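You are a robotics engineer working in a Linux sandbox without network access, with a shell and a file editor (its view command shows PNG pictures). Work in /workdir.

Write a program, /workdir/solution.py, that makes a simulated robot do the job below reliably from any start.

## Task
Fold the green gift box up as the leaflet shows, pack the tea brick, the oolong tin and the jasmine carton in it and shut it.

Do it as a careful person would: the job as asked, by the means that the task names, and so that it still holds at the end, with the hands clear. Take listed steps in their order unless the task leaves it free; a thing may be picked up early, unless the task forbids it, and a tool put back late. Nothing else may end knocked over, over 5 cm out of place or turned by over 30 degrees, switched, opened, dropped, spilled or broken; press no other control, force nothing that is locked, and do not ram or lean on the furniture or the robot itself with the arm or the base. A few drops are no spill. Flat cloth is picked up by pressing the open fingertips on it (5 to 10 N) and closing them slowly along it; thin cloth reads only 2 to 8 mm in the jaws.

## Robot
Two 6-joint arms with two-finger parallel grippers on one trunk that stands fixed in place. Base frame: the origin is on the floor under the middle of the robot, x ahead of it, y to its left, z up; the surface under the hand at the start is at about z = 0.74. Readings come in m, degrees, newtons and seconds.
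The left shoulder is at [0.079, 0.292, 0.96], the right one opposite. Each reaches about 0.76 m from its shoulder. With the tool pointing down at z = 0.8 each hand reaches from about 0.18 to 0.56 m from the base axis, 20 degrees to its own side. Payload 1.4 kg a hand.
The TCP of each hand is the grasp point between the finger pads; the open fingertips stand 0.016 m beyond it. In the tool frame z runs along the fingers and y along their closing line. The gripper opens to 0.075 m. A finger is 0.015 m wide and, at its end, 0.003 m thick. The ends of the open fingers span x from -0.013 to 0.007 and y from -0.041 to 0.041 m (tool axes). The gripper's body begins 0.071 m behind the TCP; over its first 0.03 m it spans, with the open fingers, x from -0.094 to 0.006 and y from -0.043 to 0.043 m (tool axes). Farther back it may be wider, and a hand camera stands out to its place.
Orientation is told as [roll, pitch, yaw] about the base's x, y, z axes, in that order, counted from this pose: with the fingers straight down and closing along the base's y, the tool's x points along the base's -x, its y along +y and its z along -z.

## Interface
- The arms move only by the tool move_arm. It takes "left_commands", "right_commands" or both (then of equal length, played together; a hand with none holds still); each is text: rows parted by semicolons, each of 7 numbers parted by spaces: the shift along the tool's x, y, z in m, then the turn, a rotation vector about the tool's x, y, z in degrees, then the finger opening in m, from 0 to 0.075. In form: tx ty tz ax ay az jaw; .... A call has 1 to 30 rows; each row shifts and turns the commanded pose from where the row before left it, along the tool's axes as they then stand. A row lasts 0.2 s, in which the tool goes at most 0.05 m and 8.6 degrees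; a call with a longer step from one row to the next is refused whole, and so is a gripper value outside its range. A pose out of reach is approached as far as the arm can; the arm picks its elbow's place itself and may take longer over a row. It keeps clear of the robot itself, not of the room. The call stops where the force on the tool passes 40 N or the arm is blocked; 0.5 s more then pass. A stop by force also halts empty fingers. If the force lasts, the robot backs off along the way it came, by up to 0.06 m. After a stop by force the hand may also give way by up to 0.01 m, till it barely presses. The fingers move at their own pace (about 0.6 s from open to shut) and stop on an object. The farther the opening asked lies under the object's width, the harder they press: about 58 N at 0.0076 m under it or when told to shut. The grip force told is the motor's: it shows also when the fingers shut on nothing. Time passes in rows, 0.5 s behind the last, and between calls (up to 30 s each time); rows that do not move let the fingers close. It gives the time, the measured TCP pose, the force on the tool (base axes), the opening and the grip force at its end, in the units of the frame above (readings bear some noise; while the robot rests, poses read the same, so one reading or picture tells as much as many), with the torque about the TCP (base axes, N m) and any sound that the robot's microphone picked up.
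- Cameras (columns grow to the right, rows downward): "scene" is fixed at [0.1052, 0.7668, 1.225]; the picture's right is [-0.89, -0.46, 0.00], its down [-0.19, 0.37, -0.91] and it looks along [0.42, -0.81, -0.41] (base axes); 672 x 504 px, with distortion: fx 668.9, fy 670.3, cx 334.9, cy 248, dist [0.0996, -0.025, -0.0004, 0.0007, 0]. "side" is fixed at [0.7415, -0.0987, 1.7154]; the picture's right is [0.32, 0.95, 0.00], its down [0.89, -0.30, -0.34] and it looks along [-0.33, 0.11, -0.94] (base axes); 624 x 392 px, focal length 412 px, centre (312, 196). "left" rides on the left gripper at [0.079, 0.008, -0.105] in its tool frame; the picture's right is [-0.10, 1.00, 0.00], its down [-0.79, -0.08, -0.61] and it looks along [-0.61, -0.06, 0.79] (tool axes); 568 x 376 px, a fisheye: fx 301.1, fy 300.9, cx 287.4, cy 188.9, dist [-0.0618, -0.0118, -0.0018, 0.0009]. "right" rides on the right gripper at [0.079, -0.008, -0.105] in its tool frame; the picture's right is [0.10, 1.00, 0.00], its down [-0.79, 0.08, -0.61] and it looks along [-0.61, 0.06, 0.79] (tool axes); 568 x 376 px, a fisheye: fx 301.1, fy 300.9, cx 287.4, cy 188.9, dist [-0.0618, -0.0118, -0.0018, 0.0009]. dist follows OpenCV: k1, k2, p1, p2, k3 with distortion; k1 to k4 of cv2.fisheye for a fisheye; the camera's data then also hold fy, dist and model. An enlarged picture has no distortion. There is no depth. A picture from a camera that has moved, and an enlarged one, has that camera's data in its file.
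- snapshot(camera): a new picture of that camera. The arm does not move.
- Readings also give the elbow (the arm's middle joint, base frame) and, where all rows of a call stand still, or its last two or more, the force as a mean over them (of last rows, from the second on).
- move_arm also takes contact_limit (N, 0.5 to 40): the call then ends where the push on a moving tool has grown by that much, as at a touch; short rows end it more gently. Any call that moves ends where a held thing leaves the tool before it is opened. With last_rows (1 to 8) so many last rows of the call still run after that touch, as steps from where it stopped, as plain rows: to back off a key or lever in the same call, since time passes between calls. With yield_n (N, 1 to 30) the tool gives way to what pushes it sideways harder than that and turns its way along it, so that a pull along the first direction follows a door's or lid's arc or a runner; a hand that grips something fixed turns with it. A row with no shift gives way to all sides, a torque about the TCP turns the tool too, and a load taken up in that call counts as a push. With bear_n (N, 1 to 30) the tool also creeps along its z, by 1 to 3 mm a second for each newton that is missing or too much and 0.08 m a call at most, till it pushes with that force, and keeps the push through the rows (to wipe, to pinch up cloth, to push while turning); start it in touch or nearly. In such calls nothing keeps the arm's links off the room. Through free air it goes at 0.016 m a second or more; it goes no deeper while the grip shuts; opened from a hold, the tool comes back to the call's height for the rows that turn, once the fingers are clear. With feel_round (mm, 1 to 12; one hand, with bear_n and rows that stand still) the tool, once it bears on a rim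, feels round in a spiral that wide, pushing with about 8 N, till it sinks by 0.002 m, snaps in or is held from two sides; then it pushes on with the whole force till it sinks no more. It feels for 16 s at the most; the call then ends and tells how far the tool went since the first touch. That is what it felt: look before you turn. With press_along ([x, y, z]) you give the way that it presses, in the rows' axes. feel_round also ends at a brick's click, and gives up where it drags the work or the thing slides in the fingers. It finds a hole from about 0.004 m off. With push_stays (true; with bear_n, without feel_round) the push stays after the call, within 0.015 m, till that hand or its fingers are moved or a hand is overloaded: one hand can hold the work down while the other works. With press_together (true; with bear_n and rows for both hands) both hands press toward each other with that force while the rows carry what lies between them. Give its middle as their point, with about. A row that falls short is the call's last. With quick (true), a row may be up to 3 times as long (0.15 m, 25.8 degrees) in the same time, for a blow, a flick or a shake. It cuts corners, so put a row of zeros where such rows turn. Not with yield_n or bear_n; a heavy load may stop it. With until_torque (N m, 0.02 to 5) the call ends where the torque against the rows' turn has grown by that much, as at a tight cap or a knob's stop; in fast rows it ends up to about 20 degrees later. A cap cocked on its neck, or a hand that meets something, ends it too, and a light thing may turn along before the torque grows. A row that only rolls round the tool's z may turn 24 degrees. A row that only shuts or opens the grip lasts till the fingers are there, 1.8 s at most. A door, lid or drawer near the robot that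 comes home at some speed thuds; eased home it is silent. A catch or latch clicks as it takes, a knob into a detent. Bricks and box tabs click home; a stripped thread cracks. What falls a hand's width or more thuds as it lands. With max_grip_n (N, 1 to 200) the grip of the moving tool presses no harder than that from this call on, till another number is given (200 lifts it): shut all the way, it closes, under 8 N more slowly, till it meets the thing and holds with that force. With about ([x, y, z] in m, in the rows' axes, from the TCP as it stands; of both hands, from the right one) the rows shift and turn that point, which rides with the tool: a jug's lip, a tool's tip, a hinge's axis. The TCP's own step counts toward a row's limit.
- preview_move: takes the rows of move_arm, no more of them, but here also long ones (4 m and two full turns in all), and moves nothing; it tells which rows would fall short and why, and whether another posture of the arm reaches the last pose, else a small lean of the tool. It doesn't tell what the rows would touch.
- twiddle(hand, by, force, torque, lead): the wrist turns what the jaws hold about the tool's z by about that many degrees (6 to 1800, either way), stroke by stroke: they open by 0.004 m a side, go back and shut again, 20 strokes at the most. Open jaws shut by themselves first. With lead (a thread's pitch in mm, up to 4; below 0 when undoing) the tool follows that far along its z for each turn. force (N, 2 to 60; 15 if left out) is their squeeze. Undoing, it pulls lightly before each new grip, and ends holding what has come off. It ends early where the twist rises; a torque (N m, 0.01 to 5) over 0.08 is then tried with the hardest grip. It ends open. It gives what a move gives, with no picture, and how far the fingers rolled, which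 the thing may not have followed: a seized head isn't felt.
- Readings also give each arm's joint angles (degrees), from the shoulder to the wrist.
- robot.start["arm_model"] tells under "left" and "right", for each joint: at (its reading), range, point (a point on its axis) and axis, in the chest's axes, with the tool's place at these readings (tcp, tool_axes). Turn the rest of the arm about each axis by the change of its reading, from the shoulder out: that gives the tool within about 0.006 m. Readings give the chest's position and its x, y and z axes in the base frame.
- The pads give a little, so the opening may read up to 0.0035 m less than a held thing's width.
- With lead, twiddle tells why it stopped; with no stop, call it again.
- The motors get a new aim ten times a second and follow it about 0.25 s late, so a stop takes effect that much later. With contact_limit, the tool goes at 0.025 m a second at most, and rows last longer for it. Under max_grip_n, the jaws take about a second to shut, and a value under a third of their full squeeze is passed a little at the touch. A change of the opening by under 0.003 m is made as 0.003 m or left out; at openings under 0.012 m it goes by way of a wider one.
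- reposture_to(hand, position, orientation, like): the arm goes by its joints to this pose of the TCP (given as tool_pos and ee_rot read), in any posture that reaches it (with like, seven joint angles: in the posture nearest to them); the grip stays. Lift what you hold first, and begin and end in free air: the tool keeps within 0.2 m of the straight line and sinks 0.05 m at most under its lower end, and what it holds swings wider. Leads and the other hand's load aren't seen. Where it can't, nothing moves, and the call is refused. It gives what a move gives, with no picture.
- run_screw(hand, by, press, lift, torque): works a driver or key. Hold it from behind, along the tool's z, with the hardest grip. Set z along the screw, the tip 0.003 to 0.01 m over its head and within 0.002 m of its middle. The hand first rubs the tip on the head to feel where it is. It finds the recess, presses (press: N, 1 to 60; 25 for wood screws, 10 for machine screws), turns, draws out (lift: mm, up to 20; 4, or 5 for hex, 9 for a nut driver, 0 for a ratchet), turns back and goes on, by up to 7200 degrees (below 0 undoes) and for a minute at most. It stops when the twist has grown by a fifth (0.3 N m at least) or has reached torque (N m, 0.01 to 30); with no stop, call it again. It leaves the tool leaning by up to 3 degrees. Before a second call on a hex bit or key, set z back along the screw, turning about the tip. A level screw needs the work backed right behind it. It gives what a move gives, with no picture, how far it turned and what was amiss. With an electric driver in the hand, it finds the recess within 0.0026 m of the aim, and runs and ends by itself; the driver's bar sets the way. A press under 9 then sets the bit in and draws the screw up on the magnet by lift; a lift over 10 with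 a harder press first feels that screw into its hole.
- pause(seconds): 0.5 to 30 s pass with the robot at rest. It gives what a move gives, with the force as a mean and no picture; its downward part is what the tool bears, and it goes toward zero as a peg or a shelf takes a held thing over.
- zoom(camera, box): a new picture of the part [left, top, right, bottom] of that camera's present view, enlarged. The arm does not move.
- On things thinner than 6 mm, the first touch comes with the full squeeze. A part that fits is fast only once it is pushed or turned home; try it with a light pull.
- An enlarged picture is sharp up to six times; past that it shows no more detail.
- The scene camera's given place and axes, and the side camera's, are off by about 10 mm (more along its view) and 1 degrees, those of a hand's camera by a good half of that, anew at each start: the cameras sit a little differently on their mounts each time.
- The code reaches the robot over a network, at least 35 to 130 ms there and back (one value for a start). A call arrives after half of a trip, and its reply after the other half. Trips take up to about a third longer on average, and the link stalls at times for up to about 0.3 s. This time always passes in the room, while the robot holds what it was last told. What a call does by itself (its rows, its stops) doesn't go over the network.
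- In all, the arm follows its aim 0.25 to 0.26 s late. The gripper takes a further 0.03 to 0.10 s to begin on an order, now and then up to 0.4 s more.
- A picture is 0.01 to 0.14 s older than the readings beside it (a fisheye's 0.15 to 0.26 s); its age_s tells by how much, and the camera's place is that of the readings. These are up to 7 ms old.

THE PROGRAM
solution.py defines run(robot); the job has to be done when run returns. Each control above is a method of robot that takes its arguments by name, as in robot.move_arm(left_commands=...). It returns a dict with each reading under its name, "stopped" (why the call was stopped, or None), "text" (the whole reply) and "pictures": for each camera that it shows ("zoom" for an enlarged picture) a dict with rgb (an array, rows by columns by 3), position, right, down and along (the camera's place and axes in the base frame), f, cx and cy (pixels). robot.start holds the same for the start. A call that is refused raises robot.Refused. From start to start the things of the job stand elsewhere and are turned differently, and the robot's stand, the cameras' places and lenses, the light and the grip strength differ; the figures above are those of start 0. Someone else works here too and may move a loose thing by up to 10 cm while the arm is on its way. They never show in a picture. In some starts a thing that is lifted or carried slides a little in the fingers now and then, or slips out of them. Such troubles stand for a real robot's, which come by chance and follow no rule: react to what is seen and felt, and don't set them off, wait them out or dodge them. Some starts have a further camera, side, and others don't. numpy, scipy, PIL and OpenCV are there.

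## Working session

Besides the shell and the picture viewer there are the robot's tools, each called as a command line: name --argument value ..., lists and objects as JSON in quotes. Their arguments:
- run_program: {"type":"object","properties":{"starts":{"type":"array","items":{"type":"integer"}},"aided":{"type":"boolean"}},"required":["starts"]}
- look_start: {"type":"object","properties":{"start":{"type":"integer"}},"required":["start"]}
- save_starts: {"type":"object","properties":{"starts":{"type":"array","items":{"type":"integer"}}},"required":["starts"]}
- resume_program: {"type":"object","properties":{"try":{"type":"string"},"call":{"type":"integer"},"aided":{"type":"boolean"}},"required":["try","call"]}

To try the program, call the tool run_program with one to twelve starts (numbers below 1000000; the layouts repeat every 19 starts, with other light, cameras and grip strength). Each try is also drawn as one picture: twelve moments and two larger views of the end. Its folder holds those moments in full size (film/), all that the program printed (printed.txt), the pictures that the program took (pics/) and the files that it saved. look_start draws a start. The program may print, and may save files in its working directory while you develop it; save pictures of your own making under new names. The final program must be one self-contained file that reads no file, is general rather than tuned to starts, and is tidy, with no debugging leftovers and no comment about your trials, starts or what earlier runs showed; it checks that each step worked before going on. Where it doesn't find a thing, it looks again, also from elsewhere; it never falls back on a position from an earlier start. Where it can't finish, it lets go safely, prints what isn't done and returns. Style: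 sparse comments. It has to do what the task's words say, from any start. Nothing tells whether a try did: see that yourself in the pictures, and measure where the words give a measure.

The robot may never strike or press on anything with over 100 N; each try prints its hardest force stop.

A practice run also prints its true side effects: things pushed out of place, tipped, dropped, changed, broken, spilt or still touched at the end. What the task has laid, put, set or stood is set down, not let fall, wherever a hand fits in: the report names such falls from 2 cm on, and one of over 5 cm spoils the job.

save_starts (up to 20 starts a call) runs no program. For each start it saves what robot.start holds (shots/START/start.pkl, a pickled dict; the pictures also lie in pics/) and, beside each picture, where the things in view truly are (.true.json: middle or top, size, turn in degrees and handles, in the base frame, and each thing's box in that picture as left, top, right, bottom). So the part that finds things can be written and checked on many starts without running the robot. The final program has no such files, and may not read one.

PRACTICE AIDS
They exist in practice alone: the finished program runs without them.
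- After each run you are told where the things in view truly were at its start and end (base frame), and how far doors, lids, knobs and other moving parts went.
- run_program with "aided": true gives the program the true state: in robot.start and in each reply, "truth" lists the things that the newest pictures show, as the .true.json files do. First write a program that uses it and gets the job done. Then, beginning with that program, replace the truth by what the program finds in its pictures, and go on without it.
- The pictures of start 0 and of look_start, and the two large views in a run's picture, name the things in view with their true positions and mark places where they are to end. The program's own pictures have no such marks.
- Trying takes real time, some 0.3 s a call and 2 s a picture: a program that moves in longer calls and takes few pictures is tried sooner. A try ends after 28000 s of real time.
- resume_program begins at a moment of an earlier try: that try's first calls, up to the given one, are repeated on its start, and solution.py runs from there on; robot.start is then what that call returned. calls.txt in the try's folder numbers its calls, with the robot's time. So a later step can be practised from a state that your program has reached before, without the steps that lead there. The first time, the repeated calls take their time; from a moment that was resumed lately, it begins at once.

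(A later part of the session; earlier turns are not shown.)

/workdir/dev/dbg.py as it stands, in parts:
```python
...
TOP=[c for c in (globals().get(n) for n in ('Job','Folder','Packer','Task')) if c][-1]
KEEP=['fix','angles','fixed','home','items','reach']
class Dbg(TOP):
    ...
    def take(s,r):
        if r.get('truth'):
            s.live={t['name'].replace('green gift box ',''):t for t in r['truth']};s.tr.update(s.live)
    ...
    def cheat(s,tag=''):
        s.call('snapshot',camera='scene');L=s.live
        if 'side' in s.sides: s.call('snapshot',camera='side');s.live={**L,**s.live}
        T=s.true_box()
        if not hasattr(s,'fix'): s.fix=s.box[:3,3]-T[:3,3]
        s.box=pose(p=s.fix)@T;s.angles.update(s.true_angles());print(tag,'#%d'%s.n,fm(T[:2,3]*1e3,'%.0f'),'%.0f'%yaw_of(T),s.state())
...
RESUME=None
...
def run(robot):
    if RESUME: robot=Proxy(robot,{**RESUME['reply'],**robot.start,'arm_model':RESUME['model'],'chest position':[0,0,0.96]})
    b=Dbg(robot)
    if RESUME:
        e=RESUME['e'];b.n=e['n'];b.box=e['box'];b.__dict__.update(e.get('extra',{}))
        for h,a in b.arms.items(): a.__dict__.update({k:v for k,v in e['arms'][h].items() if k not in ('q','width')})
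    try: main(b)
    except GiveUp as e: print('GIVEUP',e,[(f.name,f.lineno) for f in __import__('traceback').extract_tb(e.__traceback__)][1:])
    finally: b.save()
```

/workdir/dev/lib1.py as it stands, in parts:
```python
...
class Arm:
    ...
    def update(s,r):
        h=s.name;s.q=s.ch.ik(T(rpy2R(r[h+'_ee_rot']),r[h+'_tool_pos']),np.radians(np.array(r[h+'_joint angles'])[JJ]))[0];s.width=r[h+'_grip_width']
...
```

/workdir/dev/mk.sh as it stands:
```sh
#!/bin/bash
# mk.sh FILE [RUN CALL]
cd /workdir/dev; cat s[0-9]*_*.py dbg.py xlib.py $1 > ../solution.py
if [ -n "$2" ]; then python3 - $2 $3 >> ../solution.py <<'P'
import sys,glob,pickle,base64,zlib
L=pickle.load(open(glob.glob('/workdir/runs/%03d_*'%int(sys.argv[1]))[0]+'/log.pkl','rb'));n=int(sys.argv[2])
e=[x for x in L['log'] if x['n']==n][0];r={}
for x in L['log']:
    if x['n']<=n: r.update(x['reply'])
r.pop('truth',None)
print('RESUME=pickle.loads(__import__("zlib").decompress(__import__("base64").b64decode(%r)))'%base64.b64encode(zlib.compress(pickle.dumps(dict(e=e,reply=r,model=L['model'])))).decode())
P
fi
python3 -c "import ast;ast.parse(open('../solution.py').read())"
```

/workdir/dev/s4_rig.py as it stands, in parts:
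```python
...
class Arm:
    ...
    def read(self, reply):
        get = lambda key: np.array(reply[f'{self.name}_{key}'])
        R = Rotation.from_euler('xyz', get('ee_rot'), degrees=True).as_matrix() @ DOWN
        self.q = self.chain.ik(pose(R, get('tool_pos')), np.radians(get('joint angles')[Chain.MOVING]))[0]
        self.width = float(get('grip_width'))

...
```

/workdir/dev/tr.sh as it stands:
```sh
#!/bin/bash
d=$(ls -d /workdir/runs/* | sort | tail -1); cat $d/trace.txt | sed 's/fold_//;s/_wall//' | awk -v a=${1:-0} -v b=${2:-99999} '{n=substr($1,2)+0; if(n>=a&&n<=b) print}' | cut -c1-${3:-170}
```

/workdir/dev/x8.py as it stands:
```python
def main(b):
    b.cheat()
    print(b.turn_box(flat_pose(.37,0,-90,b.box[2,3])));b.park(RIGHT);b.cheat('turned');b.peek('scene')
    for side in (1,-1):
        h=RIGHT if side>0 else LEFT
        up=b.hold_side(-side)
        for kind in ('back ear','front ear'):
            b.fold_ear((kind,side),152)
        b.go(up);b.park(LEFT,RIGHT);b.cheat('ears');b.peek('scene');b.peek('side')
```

```bash
cd /workdir/dev; python3 - <<'E'
s=open('mk.sh').read()
s=s.replace("r.pop('truth',None)","r['truth']=[t for x in L['log'] if x['n']<=n for t in x['reply'].get('truth') or []]")
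open('mk.sh','w').write(s)
s=open('dbg.py').read()
s=s.replace("e=RESUME['e'];b.n","b.take(RESUME['reply']);b.take(robot._r.start);e=RESUME['e'];b.n")
s=s.replace("KEEP=['fix',","KEEP=['tr','fix',")
s=s.replace("b.__dict__.update(e.get('extra',{}))","b.__dict__.update({k:v for k,v in e.get('extra',{}).items() if k!='tr'});b.tr={**e.get('extra',{}).get('tr',{}),**b.tr}")
s=s.replace("s.live={**L,**s.live}\n","s.live={**L,**s.live}\n        s.live={**s.tr,**s.live}\n")
open('dbg.py','w').write(s)
s=open('mk.sh').read()
s=s.replace("r['truth']=[t for x in L['log'] if x['n']<=n for t in x['reply'].get('truth') or []]","r['truth']=list({t['name']:t for x in L['log'] if x['n']<=n for t in x['reply'].get('truth') or []}.values())")
open('mk.sh','w').write(s)
E
./mk.sh x8.py 39 181; python3 dry.py 88
```

```text
dry: 6 lines []
```

resume_program --try "039_start1" --call 181 --aided true

```text
start 1: the program ran to its end; ended at 468 s after 57 calls; force stops 4, the hardest at 44 N; side effects: none; picture: runs/042_start1/film.png
truly, at the start (base frame, m): green gift box middle [0.416, -0.169, 0.741], turned 175.0 degrees; tea brick middle [0.422, 0.198, 0.75], turned -94.0 degrees; green gift box inside top [0.415, -0.173, 0.743], turned 175.0 degrees; oolong tin middle [0.396, 0.279, 0.751], turned -149.0 degrees; jasmine carton middle [0.462, -0.5, 0.751], turned 97.0 degrees; green gift box right back ear middle [0.296, -0.241, 0.741], turned to 0.0 degrees (shut 90.0, open 0.0); green gift box right outer wall middle [0.294, -0.159, 0.741], turned to -0.0 degrees (shut 90.0, open 0.0); green gift box back wall middle [0.409, -0.252, 0.741], turned to -0.0 degrees (shut 90.0, open 0.0); green gift box right lid wing middle [0.299, -0.325, 0.741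], turned to 0.0 degrees (shut 90.0, open 0.0); green gift box right wall top middle [0.261, -0.156, 0.741], turned to 0.0 degrees (shut 90.0, open 0.0); green gift box right inner wall middle [0.23, -0.153, 0.741], turned to 0.0 degrees (shut 90.0, open 0.0); green gift box lid middle [0.402, -0.333, 0.741], turned to -0.0 degrees (shut 90.0, open 0.0); green gift box right front ear middle [0.309, -0.078, 0.741], turned to -0.0 degrees (shut 90.0, open 0.0); green gift box front wall middle [0.423, -0.087, 0.741], turned to 0.0 degrees (shut 90.0, open 0.0); green gift box tuck flap middle [0.395, -0.41, 0.741], turned to -0.0 degrees (shut 90.0, open 0.0); green gift box left back ear middle [0.522, -0.26, 0.741], turned to 0.0 degrees (shut 90.0, open 0.0)
truly, at the end (base frame, m): green gift box middle [0.334, 0.012, 0.742], turned -92.0 degrees; tea brick middle [0.355, 0.265, 0.75], turned 176.0 degrees; green gift box inside top [0.338, 0.012, 0.743], turned -92.0 degrees; oolong tin middle [0.398, 0.306, 0.751], turned -140.0 degrees; jasmine carton middle [0.462, -0.5, 0.751], turned 97.0 degrees; green gift box left inner wall middle [0.34, 0.199, 0.743], turned to 0.0 degrees (shut 90.0, open 0.0); green gift box right inner wall middle [0.329, -0.174, 0.742], turned to 0.6 degrees (shut 90.0, open 0.0); green gift box left lid wing middle [0.39, 0.114, 0.853], turned to 1.0 degrees (shut 90.0, open 0.0); green gift box right lid wing middle [0.384, -0.092, 0.853], turned to 1.4 degrees (shut 90.0, open 0.0); green gift box left wall top middle [0.339, 0.167, 0.742], turned to 0.0 degrees (shut 90.0, open 0.0); green gift box left front ear middle [0.276, 0.127, 0.769], turned to -16.9 degrees (shut 90.0, open 0.0); green gift box right wall top middle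 [0.33, -0.142, 0.742], turned to 1.0 degrees (shut 90.0, open 0.0); green gift box right front ear middle [0.27, -0.098, 0.769], turned to -16.9 degrees (shut 90.0, open 0.0); green gift box left outer wall middle [0.338, 0.135, 0.742], turned to 0.7 degrees (shut 90.0, open 0.0); green gift box left back ear middle [0.383, 0.123, 0.769], turned to 22.3 degrees (shut 90.0, open 0.0); green gift box right back ear middle [0.377, -0.101, 0.769], turned to 20.7 degrees (shut 90.0, open 0.0)
truly, parts that move: green gift box right back ear turns from 90 (shut) to 0 (open) degrees: 0 at the start, -24 to 46 on the way, 20.7 at the end; green gift box right outer wall turns from 90 (shut) to 0 (open) degrees: -0 at the start, -1.9 to 0.5 on the way, -1.9 at the end; green gift box back wall turns from 90 (shut) to 0 (open) degrees: -0 at the start, -0 to 89.6 on the way, 89.3 at the end; green gift box right lid wing turns from 90 (shut) to 0 (open) degrees: 0 at the start, 0 to 1.4 on the way, 1.4 at the end; green gift box right wall top turns from 90 (shut) to 0 (open) degrees: 0 at the start, -0.6 to 2.5 on the way, 1 at the end; green gift box right inner wall turns from 90 (shut) to 0 (open) degrees: 0 at the start, 0 to 1.1 on the way, 0.6 at the end; green gift box lid turns from 90 (shut) to 0 (open) degrees: -0 at the start, -0.9 to 0.2 on the way, 0.2 at the end; green gift box right front ear turns from 90 (shut) to 0 (open) degrees: -0 at the start, -17 to -0 on the way, -16.9 at the end
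 #183 388 -22 177 back=78 front=89 Lbe=-23 Lfe=-17 Rbe=-24 Rfe=-17 tuck=10
True
turned #193 373 5 -90 back=78 front=89 Lbe=-23 Lfe=-17 Rbe=-24 Rfe=-17 tuck=10
TEXT #207 ['stopped in row 19 (right hand): the force on the tool passed its limit at 40 N (the readings are from after the stop); the commanded pose is now the measured one']
ears #214 346 28 -102 back=88 front=89 Lbe=-23 Lfe=-17 Rbe=18 Rfe=-17 tuck=10
TEXT #223 ['stopped in row 20 (left hand): the force on the tool passed its limit at 40 N (the readings are from after the stop); the commanded pose is now the measured one']
TEXT #228 ['stopped in row 3 (left hand): the force on the tool passed its limit at 40 N (the readings are from after the stop); the commanded pose is now the measured one']
TEXT #229 ['stopped in row 5 (left hand): the force on the tool passed its limit at 44 N (the readings are from after the stop); the commanded pose is now the measured one']
ears #236 334 12 -92 back=89 front=89 Lbe=22 Lfe=-17 Rbe=21 Rfe=-17 Rout=-2 tuck=10
```

```bash
/workdir/dev/tr.sh
```

```text
#184 turn_box:779 r 43 -55 105 f 0 0 0 g35 | back=78 front=89 Lfe=-17 Rbe=-24 Rfe=-17 tuck=10
#185 turn_box:780 r 41 -56 46 f 0 -0 -1 g35 | back=78 front=89 Lfe=-17 Rbe=-24 Rfe=-17
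#186 turn_box:781 r 39 -54 44 f 0 -0 -1 g35 | back=78 front=89 Lfe=-17 Rbe=-24 Rfe=-17
#187 turn_box:782 r 40 -53 41 f 0 0 0 g3 | back=78 front=90 Lfe=-17 Rbe=-24 Rfe=-17
#188 turn_box:785 r 68 16 42 f 0 0 1 g3 | BOX 16 -26 1 y93 t0 back=78 front=89 Lfe=-17 Rbe=-24 Rfe=-17
#189 turn_box:787 r 39 -53 41 f -0 -1 1 g35 | BOX -0 2 -0 y0 t0 back=78 front=89 Lfe=-17 Rbe=-24 Rfe=-17
#190 turn_box:788 r 41 -56 129 f -0 -0 2 g35 | BOX -0 2 -0 y0 t0 back=78 front=89 Lfe=-17 Rbe=-24 Rfe=-17 tuck=10
#191 park:586 r 401 -101 240 f -0 0 1 g35 | BOX -0 2 -0 y0 t0 Lfe=-17 Rbe=-24 Rfe=-17
#196 hold_side:795 l -186 -3 122 f -0 0 -0 g40 | back=78 front=89 Lbe=-23 Lfe=-17 tuck=10
#197 hold_side:796 l -184 0 16 f -0 -0 -2 g40 | back=78 front=89 Lbe=-23 Lfe=-17 Rfe=-17 tuck=10
#198 hold_side:797 l -186 -1 -3 f -0 -0 -6 g40 | back=78 front=89 Lbe=-23 Lfe=-17 Rfe=-17 tuck=10
#199 ear:813 r 106 116 23 f -0 0 0 g0 | back=78 Lbe=-23 Lfe=-17 Rbe=-24
#200 ear:814 r 107 111 9 f -5 -0 -7 g0 | back=78 Lbe=-23 Lfe=-17 Rbe=-24
#201 ear:815 r 69 51 4 f -11 4 -10 g0 | BOX -6 -28 1 y-8 t0 back=87 Lbe=-23 Lfe=-17 Rbe=46
#202 ear:816 r 67 51 4 f -15 5 -13 g0 | BOX -6 -28 1 y-8 t0 back=88 Lbe=-23 Lfe=-17 Rbe=46
#204 ear:818 r 127 36 57 f 2 -1 1 g0 | BOX -8 -39 1 y-12 t0 Lbe=-23 Lfe=-17 Rbe=21
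#205 ear:813 r 109 -108 44 f -5 1 -6 g0 | BOX -17 -78 1 y-24 t0 Lbe=-23 Lfe=-17 Rbe=21 Rfe=-17
#206 ear:814 r 90 -104 39 f -16 6 -25 g0 | BOX -36 -70 1 y-24 t0 Lbe=-23 Lfe=-17 Rbe=21 Rfe=-17 Rtop=2
#207 ear:815 r 67 -50 26 f 0 0 0 g0 STOP | BOX -43 -29 -0 y-10 t0 Lbe=-23 Lfe=-17 Rbe=21 Rfe=-17
#208 ear:816 r 67 -48 24 f 0 -1 1 g0 | BOX -43 -29 -0 y-10 t0 Lbe=-23 Lfe=-17 Rbe=21 Rfe=-17
#210 ear:818 r 127 -24 49 f 4 -2 5 g0 | BOX -37 -27 -0 y-9 t0 Lbe=-23 Lfe=-17 Rbe=18 Rfe=-17
#211 main:900 l -184 -1 116 f -0 0 2 g40 | BOX -23 -27 1 y-12 t0 Lbe=-23 Lfe=-17 Rbe=18 Rfe=-17
#212 park:586 l -399 -100 237 f 0 0 3 g40 r 396 -101 238 f -0 -1 2 g0 | BOX -23 -27 1 y-12 t0 Lfe=-17 Rbe=18 Rfe=-17
#218 hold_side:795 r 182 1 115 f 0 -1 4 g40 | back=90 front=89 Rbe=18 Rfe=-17 tuck=10
#219 hold_side:796 r 184 5 6 f 0 -1 5 g40 | back=90 front=89 Lbe=-23 Rbe=18 Rfe=-17 tuck=10
#220 hold_side:797 r 185 5 1 f -1 -1 -8 g40 | back=90 front=89 Lbe=-23 Rbe=18 Rfe=-17 tuck=10
#221 ear:813 l -105 110 34 f -1 -1 1 g0 | back=90 Lbe=-23 Rbe=18 Rfe=-17
#222 ear:814 l -106 107 6 f 2 -0 -5 g0 | back=90 Lbe=-23 Rbe=18 Rfe=-17
#223 ear:815 l -92 71 -1 f 0 0 0 g0 STOP | BOX 15 -7 -0 y4 t0 back=89 Lbe=26 Rbe=18 Rfe=-17
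#224 ear:816 l -92 71 -1 f -0 -0 -0 g0 | BOX 15 -7 -0 y4 t0 back=89 Lbe=26 Rbe=18 Rfe=-17
#226 ear:818 l -123 22 52 f -3 1 1 g0 | BOX 22 -24 1 y10 t0 Lbe=22 Rbe=18 Rfe=-17
#227 ear:813 l -111 -112 40 f 4 3 -5 g0 | BOX 22 -24 1 y10 t0 Lbe=22 Lfe=-17 Rbe=18 Rfe=-17
#228 ear:814 l -112 -109 16 f 0 0 0 g0 STOP | BOX 22 -24 -0 y9 t0 Lbe=22 Lfe=-17 Rbe=18 Rfe=-17
#229 ear:815 l -110 -110 23 f 0 0 0 g0 STOP | BOX 22 -24 -0 y9 t0 Lbe=22 Lfe=-17 Rbe=18 Rfe=-17
#230 ear:816 l -110 -110 23 f 0 -0 -0 g0 | BOX 22 -24 -0 y9 t0 Lbe=22 Lfe=-17 Rbe=18 Rfe=-17
#232 ear:818 l -128 -24 54 f -1 -1 2 g0 | BOX 27 -8 1 y8 t0 Lbe=22 Lfe=-17 Rbe=24 Rfe=-17 Rout=-2
#233 main:900 r 189 -1 117 f -0 -0 2 g40 | BOX 18 -8 1 y10 t0 Lbe=22 Lfe=-17 Rbe=21 Rfe=-17
#234 park:586 l -350 -151 238 f 1 -1 3 g0 r 431 17 238 f -0 -0 2 g40 | BOX 18 -8 1 y10 t0 Lbe=22 Lfe=-17 Rbe=21 Rfe=-17
```

```bash
cd /workdir; ls; ls dev; wc -l dev/s*.py
```

```text
dev
pics
runs
shots
solution.py
start0
view
box.py
cal1.py
cal2.py
cal3.py
cal_6.pkl
cal_7.pkl
cals.py
cam.py
dbg.py
dry.py
dv.py
e1.py
e10.py
e11.py
e12.py
e2.py
e3.py
e4.py
e5.py
e6.py
e7.py
e8.py
e9.py
flat.py
geo.py
kin.py
lib0.py
lib1.py
mk.sh
mont.py
off.py
old
rect.py
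s1_math.py
s2_box.py
s3_flat.py
s4_rig.py
s5_cal.py
s6_job.py
s7_fold.py
stiff.py
t1.py
t2.py
t3.py
t4.py
t5.py
t6.py
t7.py
t8.py
t9.py
tr.sh
v.py
x1.py
x2.py
x3.py
x4.py
x5.py
x6.py
x7.py
x8.py
x9.py
xlib.py
  164 dev/s1_math.py
  115 dev/s2_box.py
   59 dev/s3_flat.py
  138 dev/s4_rig.py
   48 dev/s5_cal.py
  134 dev/s6_job.py
  167 dev/s7_fold.py
   21 dev/stiff.py
  846 total
```

```bash
cd /workdir/dev; cat s1_math.py s2_box.py
```

```text
"""Folds the green gift box from its flat blank, packs the three teas and shuts the lid."""
import cv2
import numpy as np
from scipy.optimize import least_squares
from scipy.spatial import cKDTree
from scipy.spatial.transform import Rotation

X, Y, Z = np.eye(3)
LEFT, RIGHT = 'left', 'right'
DOWN = np.diag([-1., 1., -1.])
TABLE = 0.74


class GiveUp(Exception):
    pass


def unit(v):
    v = np.asarray(v, float)
    return v / np.linalg.norm(v, axis=-1, keepdims=True)


def spin(axis, rad):
    k = np.array([[0, -axis[2], axis[1]], [axis[2], 0, -axis[0]], [-axis[1], axis[0], 0]])
    return np.eye(3) + np.sin(rad) * k + (1 - np.cos(rad)) * k @ k


def rot(axis, deg):
    return spin(unit(axis), np.radians(deg))


def rotvec(R):
    return Rotation.from_matrix(R).as_rotvec()


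def pose(R=np.eye(3), p=(0, 0, 0)):
    M = np.eye(4)
    M[:3, :3], M[:3, 3] = R, p
    return M


def inv(M):
    return pose(M[:3, :3].T, -M[:3, :3].T @ M[:3, 3])


def twist(v):
    angle = np.linalg.norm(v[3:])
    return pose(spin(v[3:] / angle, angle) if angle > 0 else np.eye(3), v[:3])


def untwist(M):
    return np.r_[M[:3, 3], rotvec(M[:3, :3])]


def apply(M, p):
    return np.asarray(p, float) @ M[:3, :3].T + M[:3, 3]


def flat_pose(x, y, yaw, z=TABLE):
    return pose(rot(Z, yaw), (x, y, z))


def yaw_of(M):
    return np.degrees(np.arctan2(M[1, 0], M[0, 0]))


def wrap(deg):
    return (deg + 180) % 360 - 180


def attitude(along, stalk):
    """Tool axes with the fingers pointing `along` and the camera stalk toward `stalk`."""
    z = unit(along)
    x = unit(np.asarray(stalk, float) - z * (z @ stalk))
    return np.c_[x, np.cross(z, x), z]


class Chain:
    """Kinematics of one arm, as its joints read."""
    MOVING = [0, 1, 3, 4, 5, 6]

    def __init__(self, model, chest):
        k = self.MOVING
        self.rest = np.radians(np.array(model['at'])[k])
        self.limits = np.radians(np.array(model['range'])[k])
        self.points = np.array(model['point'])[k] + chest
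        self.axes = unit(np.array(model['axis'])[k])
        self.tool = pose(Rotation.from_matrix(np.array(model['tool_axes']).T).as_matrix(), model['tcp'] + chest)

    def full(self, q):
        R, p, points, axes = np.eye(3), np.zeros(3), [], []
        for point, axis, angle in zip(self.points, self.axes, q - self.rest):
            points.append(R @ point + p)
            axes.append(R @ axis)
            turn = spin(axis, angle)
            p, R = p + R @ (point - turn @ point), R @ turn
        M, points, axes = pose(R, p) @ self.tool, np.array(points), np.array(axes)
        return M, np.r_[np.cross(axes, M[:3, 3] - points).T, axes.T], points

    def fk(self, q):
        return self.full(q)[0]

    def ik(self, M, q):
        for _ in range(60):
            F, J, _ = self.full(q)
            err = np.r_[M[:3, 3] - F[:3, 3], 0.2 * rotvec(M[:3, :3] @ F[:3, :3].T)]
            if np.linalg.norm(err) < 1e-5:
                break
            J[3:] *= 0.2
            step = np.linalg.solve(J.T @ J + 1e-5 * np.eye(6), J.T @ err)
            q = np.clip(q + step * min(1, 0.4 / np.abs(step).max()), *self.limits.T)
        return q, np.linalg.norm(err)


class Picture:
    """An image with its lens model and the camera's pose in the base frame."""

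    def __init__(self, data):
        self.rgb = data['rgb']
        self.h, self.w = self.rgb.shape[:2]
        axes = np.c_[data['right'], data['down'], data['along']]
        self.pose = pose(Rotation.from_matrix(axes).as_matrix(), data['position'])
        self.f = np.array([data['f'], data.get('fy', data['f'])])
        self.c = np.array([data['cx'], data['cy']], float)
        self.k = np.array(data.get('dist', [0] * 5), float)
        self.fisheye = data.get('model') == 'fisheye'

    def pixels(self, P):
        k = self.k
        if self.fisheye:
            r = np.hypot(P[..., 0], P[..., 1]) + 1e-12
            t = np.minimum(np.arctan2(r, P[..., 2]), 1.5)
            xy = P[..., :2] * (t * np.polyval([*k[3::-1], 1], t * t) / r)[..., None]
        else:
            xy = P[..., :2] / np.maximum(P[..., 2:], 1e-3)
            x, y = xy[..., 0], xy[..., 1]
            r2 = np.minimum(x * x + y * y, 1.)
            skew = np.stack([2 * k[2] * x * y + k[3] * (r2 + 2 * x * x), k[2] * (r2 + 2 * y * y) + 2 * k[3] * x * y], -1)
            xy = xy * np.polyval([k[4], k[1], k[0], 1], r2)[..., None] + skew
        return xy * self.f + self.c

    def project(self, P, camera=None):
        camera = self.pose if camera is None else camera
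        return self.pixels((np.asarray(P, float) - camera[:3, 3]) @ camera[:3, :3])

    def rays(self, uv):
        d = (np.asarray(uv, float) - self.c) / self.f
        if self.fisheye:
            r = np.linalg.norm(d, axis=-1) + 1e-12
            t = r
            for _ in range(12):
                t = r / np.polyval([*self.k[3::-1], 1], np.minimum(t, 1.4) ** 2)
            return np.concatenate([d * (np.sin(t) / r)[..., None], np.cos(t)[..., None]], -1)
        v = np.concatenate([d, np.ones_like(d[..., :1])], -1)
        for _ in range(6):
            v[..., :2] += d - (self.pixels(v) - self.c) / self.f
        return unit(v)


def sample(image, uv, outside=np.nan):
    uv = np.clip(uv, -1e4, 1e4).astype(np.float32) - 0.5
    return cv2.remap(image, uv[..., 0], uv[..., 1], cv2.INTER_LINEAR, borderValue=(outside,) * 4)


# Box frame: origin on the table under the middle of the base, x to the right, y toward the lid.
HALF = 0.0015


def card_panels():
    """name: (parent, point on the crease, crease axis, outline on the flat blank)."""
    def across_x(half):
        return half + [(-x, y) for x, y in half[::-1]]

    def across_y(half):
        return half + [(x, -y) for x, y in half[::-1]]

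    front = [(90, -54), (90, -111.5), (10.7, -111.5), (9.3, -106.2), (5.3, -102.2), (0.1, -100.8)]
    tuck = [(77, 216.2), (77, 247), (75.5, 254.7), (71.1, 261.1), (64.7, 265.5), (57, 267)]
    ear = [(90, 57.3), (135.5, 57.3), (139.2, 61), (139.2, 93.5), (114.2, 107.8), (90, 109.3)]
    wing = [(82, 113.9), (90.4, 115.3), (97.8, 118.8), (105.5, 124.5), (114, 133.7), (122.2, 144.6),
            (130.3, 158.4), (130.3, 192), (82, 208.5)]
    cut = {'base': (None, (0, 0), X, across_x([(93, -54), (93, 54)])),
           'front': ('base', (0, -54), -X, across_x(front)),
           'back': ('base', (0, 54), X, across_x([(90, 54), (90, 112)])),
           'lid': ('back', (0, 112), X, across_x([(82, 112), (82, 216.2)])),
           'tuck': ('lid', (0, 216.2), X, across_x(tuck))}
    sides = {'front ear': ('front', 90, [(x, -y) for x, y in ear]),
             'back ear': ('back', 90, ear),
             'outer': ('base', 93, across_y([(93, 54), (98, 55), (151.3, 55)])),
             'top': ('outer', 151.3, across_y([(151.3, 51.2), (158, 50.9)])),
             'inner': ('top', 158, across_y([(158, 50.9), (213, 48.2)])),
             'wing': ('lid', 82, wing)}
    for name, (parent, crease, outline) in sides.items():
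        for side in (-1, 1):
            cut[name, side] = (parent if parent in cut else (parent, side), (side * crease, 0), -side * Y,
                               [(side * x, y) for x, y in outline])
    panels = {}
    for name, (parent, crease, axis, outline) in cut.items():
        outline = np.array(outline, np.float32) / 1000
        if cv2.contourArea(outline, True) < 0:
            outline = outline[::-1].copy()
        panels[name] = (parent, np.r_[np.array(crease) / 1000, HALF], axis, outline)
    return panels


PANELS = card_panels()
NAMES = list(PANELS)
SLOTS = [np.array([(84, 16.7), (84, 39.5), (88.7, 39.5), (88.7, 16.7)])[::sx * sy] * (sx, sy) / 1000
         for sx in (1, -1) for sy in (1, -1)]
CENTROID = np.array([0, 0.055, 0])


def panel_frames(angles):
    """For each panel, what takes its points from the flat blank to the box frame."""
    frames = {'base': np.eye(4)}
    for name, (parent, crease, axis, _) in PANELS.items():
        if parent:
            R = rot(axis, angles.get(name, 0.))
            frames[name] = frames[parent] @ pose(R, crease - R @ crease)
    return frames


def edge_samples(step=0.003):
    """Points along all outlines: their panel, the panel across the edge (-1 if cut), place, direction."""
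    rows = []
    for i, name in enumerate(NAMES):
        for loop in [PANELS[name][3]] + (SLOTS if name == 'base' else []):
            for a, b in zip(loop, np.roll(loop, -1, 0)):
                count, d = int(round(np.linalg.norm(b - a) / step)), unit(b - a)
                for p in a + np.outer(np.arange(count) + 0.5, b - a) / max(count, 1):
                    beyond = float(p[0] + d[1] * 5e-4), float(p[1] - d[0] * 5e-4)
                    across = [j for j, other in enumerate(NAMES)
                              if j != i and cv2.pointPolygonTest(PANELS[other][3], beyond, False) > 0]
                    rows.append((i, (across + [-1])[0], *p, HALF, *d, 0))
    rows = np.array(rows)
    return rows[:, 0].astype(int), rows[:, 1].astype(int), rows[:, 2:5], rows[:, 5:8]


EDGE_PANEL, EDGE_ACROSS, EDGE_POINT, EDGE_DIR = edge_samples()


def box_points(angles, step=0.008):
    """Points all over the panels, in the box frame."""
    frames, points = panel_frames(angles), []
    for name, (*_, outline) in PANELS.items():
        low, high = outline.min(0), outline.max(0)
        grid = np.stack(np.meshgrid(*[np.linspace(a, b, int((b - a) / step) + 2) for a, b in zip(low, high)]), -1).reshape(-1, 2)
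        grid = grid[[cv2.pointPolygonTest(outline, (float(x), float(y)), True) > -0.003 for x, y in grid]]
        points.append(apply(frames[name], np.c_[grid, np.full(len(grid), HALF)]))
    return np.concatenate(points)


class Crease:
    """A crease in the base frame. Angles count from the unfolded panel, x along the crease."""

    def __init__(self, box, name, angles):
        parent, point, axis, _ = PANELS[name]
        frame = box @ panel_frames(angles)[parent]
        self.origin, self.up = apply(frame, point), frame[:3, 2]
        axis = frame[:3, :3] @ axis
        self.out, self.ahead = np.cross(self.up, axis), axis * np.sign(axis @ (1, 0, 1))

    def ray(self, angle):
        return np.cos(np.radians(angle)) * self.out + np.sin(np.radians(angle)) * self.up

    def point(self, angle, radius, x=0., outside=0.):
        return self.origin + radius * self.ray(angle) - outside * self.ray(angle + 90) + x * self.ahead

    def angle(self, p):
        return (np.degrees(np.arctan2((p - self.origin) @ self.up, (p - self.origin) @ self.out)) + 90) % 360 - 90

    def radius(self, p):
        return np.linalg.norm(np.cross(p - self.origin, self.ahead))

    def astride(self, angle, pitch=0.):
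        """Tool axes with a finger on either face of the panel, the wrist drawn toward the robot by pitch."""
        return attitude(self.ahead * np.tan(np.radians(pitch)) - self.ray(angle), -self.ahead)
```

```bash
cd /workdir/dev; cat s4_rig.py
```

```text
STIFFNESS = np.array([80., 80., 80., 10., 10., 10.])
TIP = np.array([0, 0, 0.016])
OPEN = 0.075
FINGER_BALLS = np.array([(0, 2, 10, 8), (-8, 3, -4, 16), (-28, 5, -14, 16), (-50, 8, -28, 18), (-10, 8, -32, 20), (-78, 10, -42, 20)]) / 1000
HAND_BALLS = np.array([(x, y, -68, 26) for x in (-14, -44, -76) for y in (-22, 22)]
                      + [(-44, 0, -110, 36), (-44, 0, -165, 60), (30, 0, -118, 12), (55, 0, -118, 12), (87, 0, -116, 21)]) / 1000


class Way:
    """A waypoint: the tool's point `at` is at p with the attitude R and pushes with `force`."""

    def __init__(self, R, p, force=(0, 0, 0), jaw=None, at=TIP):
        self.at, self.force, self.jaw = np.asarray(at, float), np.asarray(force, float), jaw
        self.pose = pose(R, p - R @ self.at)


class Arm:
    def __init__(self, name, start):
        self.name, self.side = name, 1 if name == LEFT else -1
        self.chain = Chain(start['arm_model'][name], np.array(start['chest position']))
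        self.offset, self.mount = np.zeros(6), np.zeros(6)
        self.read(start)
        self.goal, self.target, self.jaw = self.q, self.q, self.width

    def read(self, reply):
        get = lambda key: np.array(reply[f'{self.name}_{key}'])
        R = Rotation.from_euler('xyz', get('ee_rot'), degrees=True).as_matrix() @ DOWN
        self.q = self.chain.ik(pose(R, get('tool_pos')), np.radians(get('joint angles')[Chain.MOVING]))[0]
        self.width = float(get('grip_width'))

    @property
    def pose(self):
        return self.chain.fk(self.q + self.offset)

    def place(self, at=TIP):
        return apply(self.pose, at)

    def solve(self, M, seed=None):
        """Joint readings for the true tool pose M, or None if it is out of reach."""
        q, miss = self.chain.ik(M, (self.target if seed is None else seed) + self.offset)
        return q - self.offset if miss < 1e-3 else None

    def lead(self, q, force, at):
        """How far the soft joints must be told beyond q to push with this force."""
        M, J, _ = self.chain.full(q)
        return J.T @ np.r_[force, np.cross(M[:3, :3] @ at, force)] / STIFFNESS

    def spheres(self, q):
        """Middles and radii of balls that enclose the hand and the forearm."""
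        M, _, joints = self.chain.full(q + self.offset)
        balls = np.r_[HAND_BALLS, FINGER_BALLS + (0, self.jaw / 2, 0, 0), FINGER_BALLS * (1, -1, 1, 1) - (0, self.jaw / 2, 0, 0)]
        forearm = np.linspace(joints[3], joints[2], 6)
        return np.r_[apply(M, balls[:, :3]), forearm], np.r_[balls[:, 3], np.full(6, 0.045)]

    def levers(self, at):
        M, J, _ = self.chain.full(self.q)
        return J[:3].T + np.cross(J[3:].T, M[:3, :3] @ at)

    def give(self, direction, at):
        """How far the point `at` gives way for each newton along this direction."""
        return ((self.levers(at) @ direction) ** 2 / STIFFNESS).sum()

    def push(self, at=TIP):
        """The force with which the point `at` pushes, from how far the joints trail their command."""
        weight = 1 / np.array([.5, .5, .5, .08, .08, .08])
        return np.linalg.lstsq(self.levers(at) * weight[:, None], STIFFNESS * (self.goal - self.q) * weight, rcond=None)[0]


class Rig:
    """Moves both soft arms by their joints."""

    def __init__(self, robot):
        self.robot = robot
        self.arms = {name: Arm(name, robot.start) for name in (LEFT, RIGHT)}
        self.heard = ''

    def call(self, control, **args):
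        reply = getattr(self.robot, control)(**args)
        if 'left_tool_pos' in reply:
            for arm in self.arms.values():
                arm.read(reply)
        self.heard += reply['text']
        return reply

    def go(self, ways, **options):
        """ways: for each hand a Way or a list of them; the lists are played side by side."""
        paths = {}
        for hand, way in ways.items():
            arm, paths[hand] = self.arms[hand], []
            q, jaw = arm.target, arm.jaw
            for w in way if isinstance(way, list) else [way]:
                q, jaw = arm.solve(w.pose, q), jaw if w.jaw is None else w.jaw
                if q is None:
                    raise GiveUp(f'the {hand} hand cannot reach a pose that it needs')
                paths[hand].append((q + arm.lead(q, w.force, w.at), jaw))
            arm.target = q
        return self.play(paths, **options)

    def play(self, paths, step=0.03, turn=7., hold=0, **options):
        """Plays lists of (joints, jaw); tells whether the arms were told all of it."""
        rows = {hand: [(self.arms[hand].goal, self.arms[hand].jaw)] for hand in paths}
        for i in range(max(map(len, paths.values()))):
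            ends, count = {hand: path[min(i, len(path) - 1)] for hand, path in paths.items()}, 1
            for hand, (q, _) in ends.items():
                along = [self.arms[hand].chain.fk(x) for x in np.linspace(rows[hand][-1][0], q, 7)]
                for a, b in zip(along, along[1:]):
                    d = untwist(inv(a) @ b) * 6
                    count = max(count, np.linalg.norm(d[:3]) / step, np.degrees(np.linalg.norm(d[3:])) / turn)
            for hand, (q, jaw) in ends.items():
                rows[hand] += [(x, jaw) for x in np.linspace(rows[hand][-1][0], q, int(np.ceil(count)) + 1)[1:]]
        for hand in rows:
            rows[hand] += rows[hand][-1:] * hold
        for first in range(0, len(rows[hand]) - 1, 30):
            texts = {}
            for hand in rows:
                arm, part = self.arms[hand], rows[hand][first:first + 31]
                poses = [arm.chain.fk(q) for q, _ in part]
                steps = [untwist(inv(a) @ b) for a, b in zip(poses, poses[1:])]
                texts[hand + '_commands'] = ';'.join(' '.join(f'{v:.6f}' for v in (*d[:3], *np.degrees(d[3:]), jaw))
                                                     for d, (_, jaw) in zip(steps, part[1:]))
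                arm.goal, arm.jaw = part[-1]
            reply = self.call('move_arm', **texts, **options)
            short = [hand for hand in self.arms if reply['stopped'] or f'{hand} hand out of reach' in reply['text']]
            for hand in short:
                self.arms[hand].goal = self.arms[hand].target = self.arms[hand].q
            if short:
                return False
        return True

    def jaws(self, hand, opening, **options):
        return self.play({hand: [(self.arms[hand].goal, opening)]}, **options)

    def settle(self, *hands):
        """Takes up what friction has left between free hands and their targets."""
        arms = [self.arms[hand] for hand in hands]
        return self.play({a.name: [(a.goal + np.clip(a.target - a.q, -0.015, 0.015), a.jaw)] for a in arms})
```

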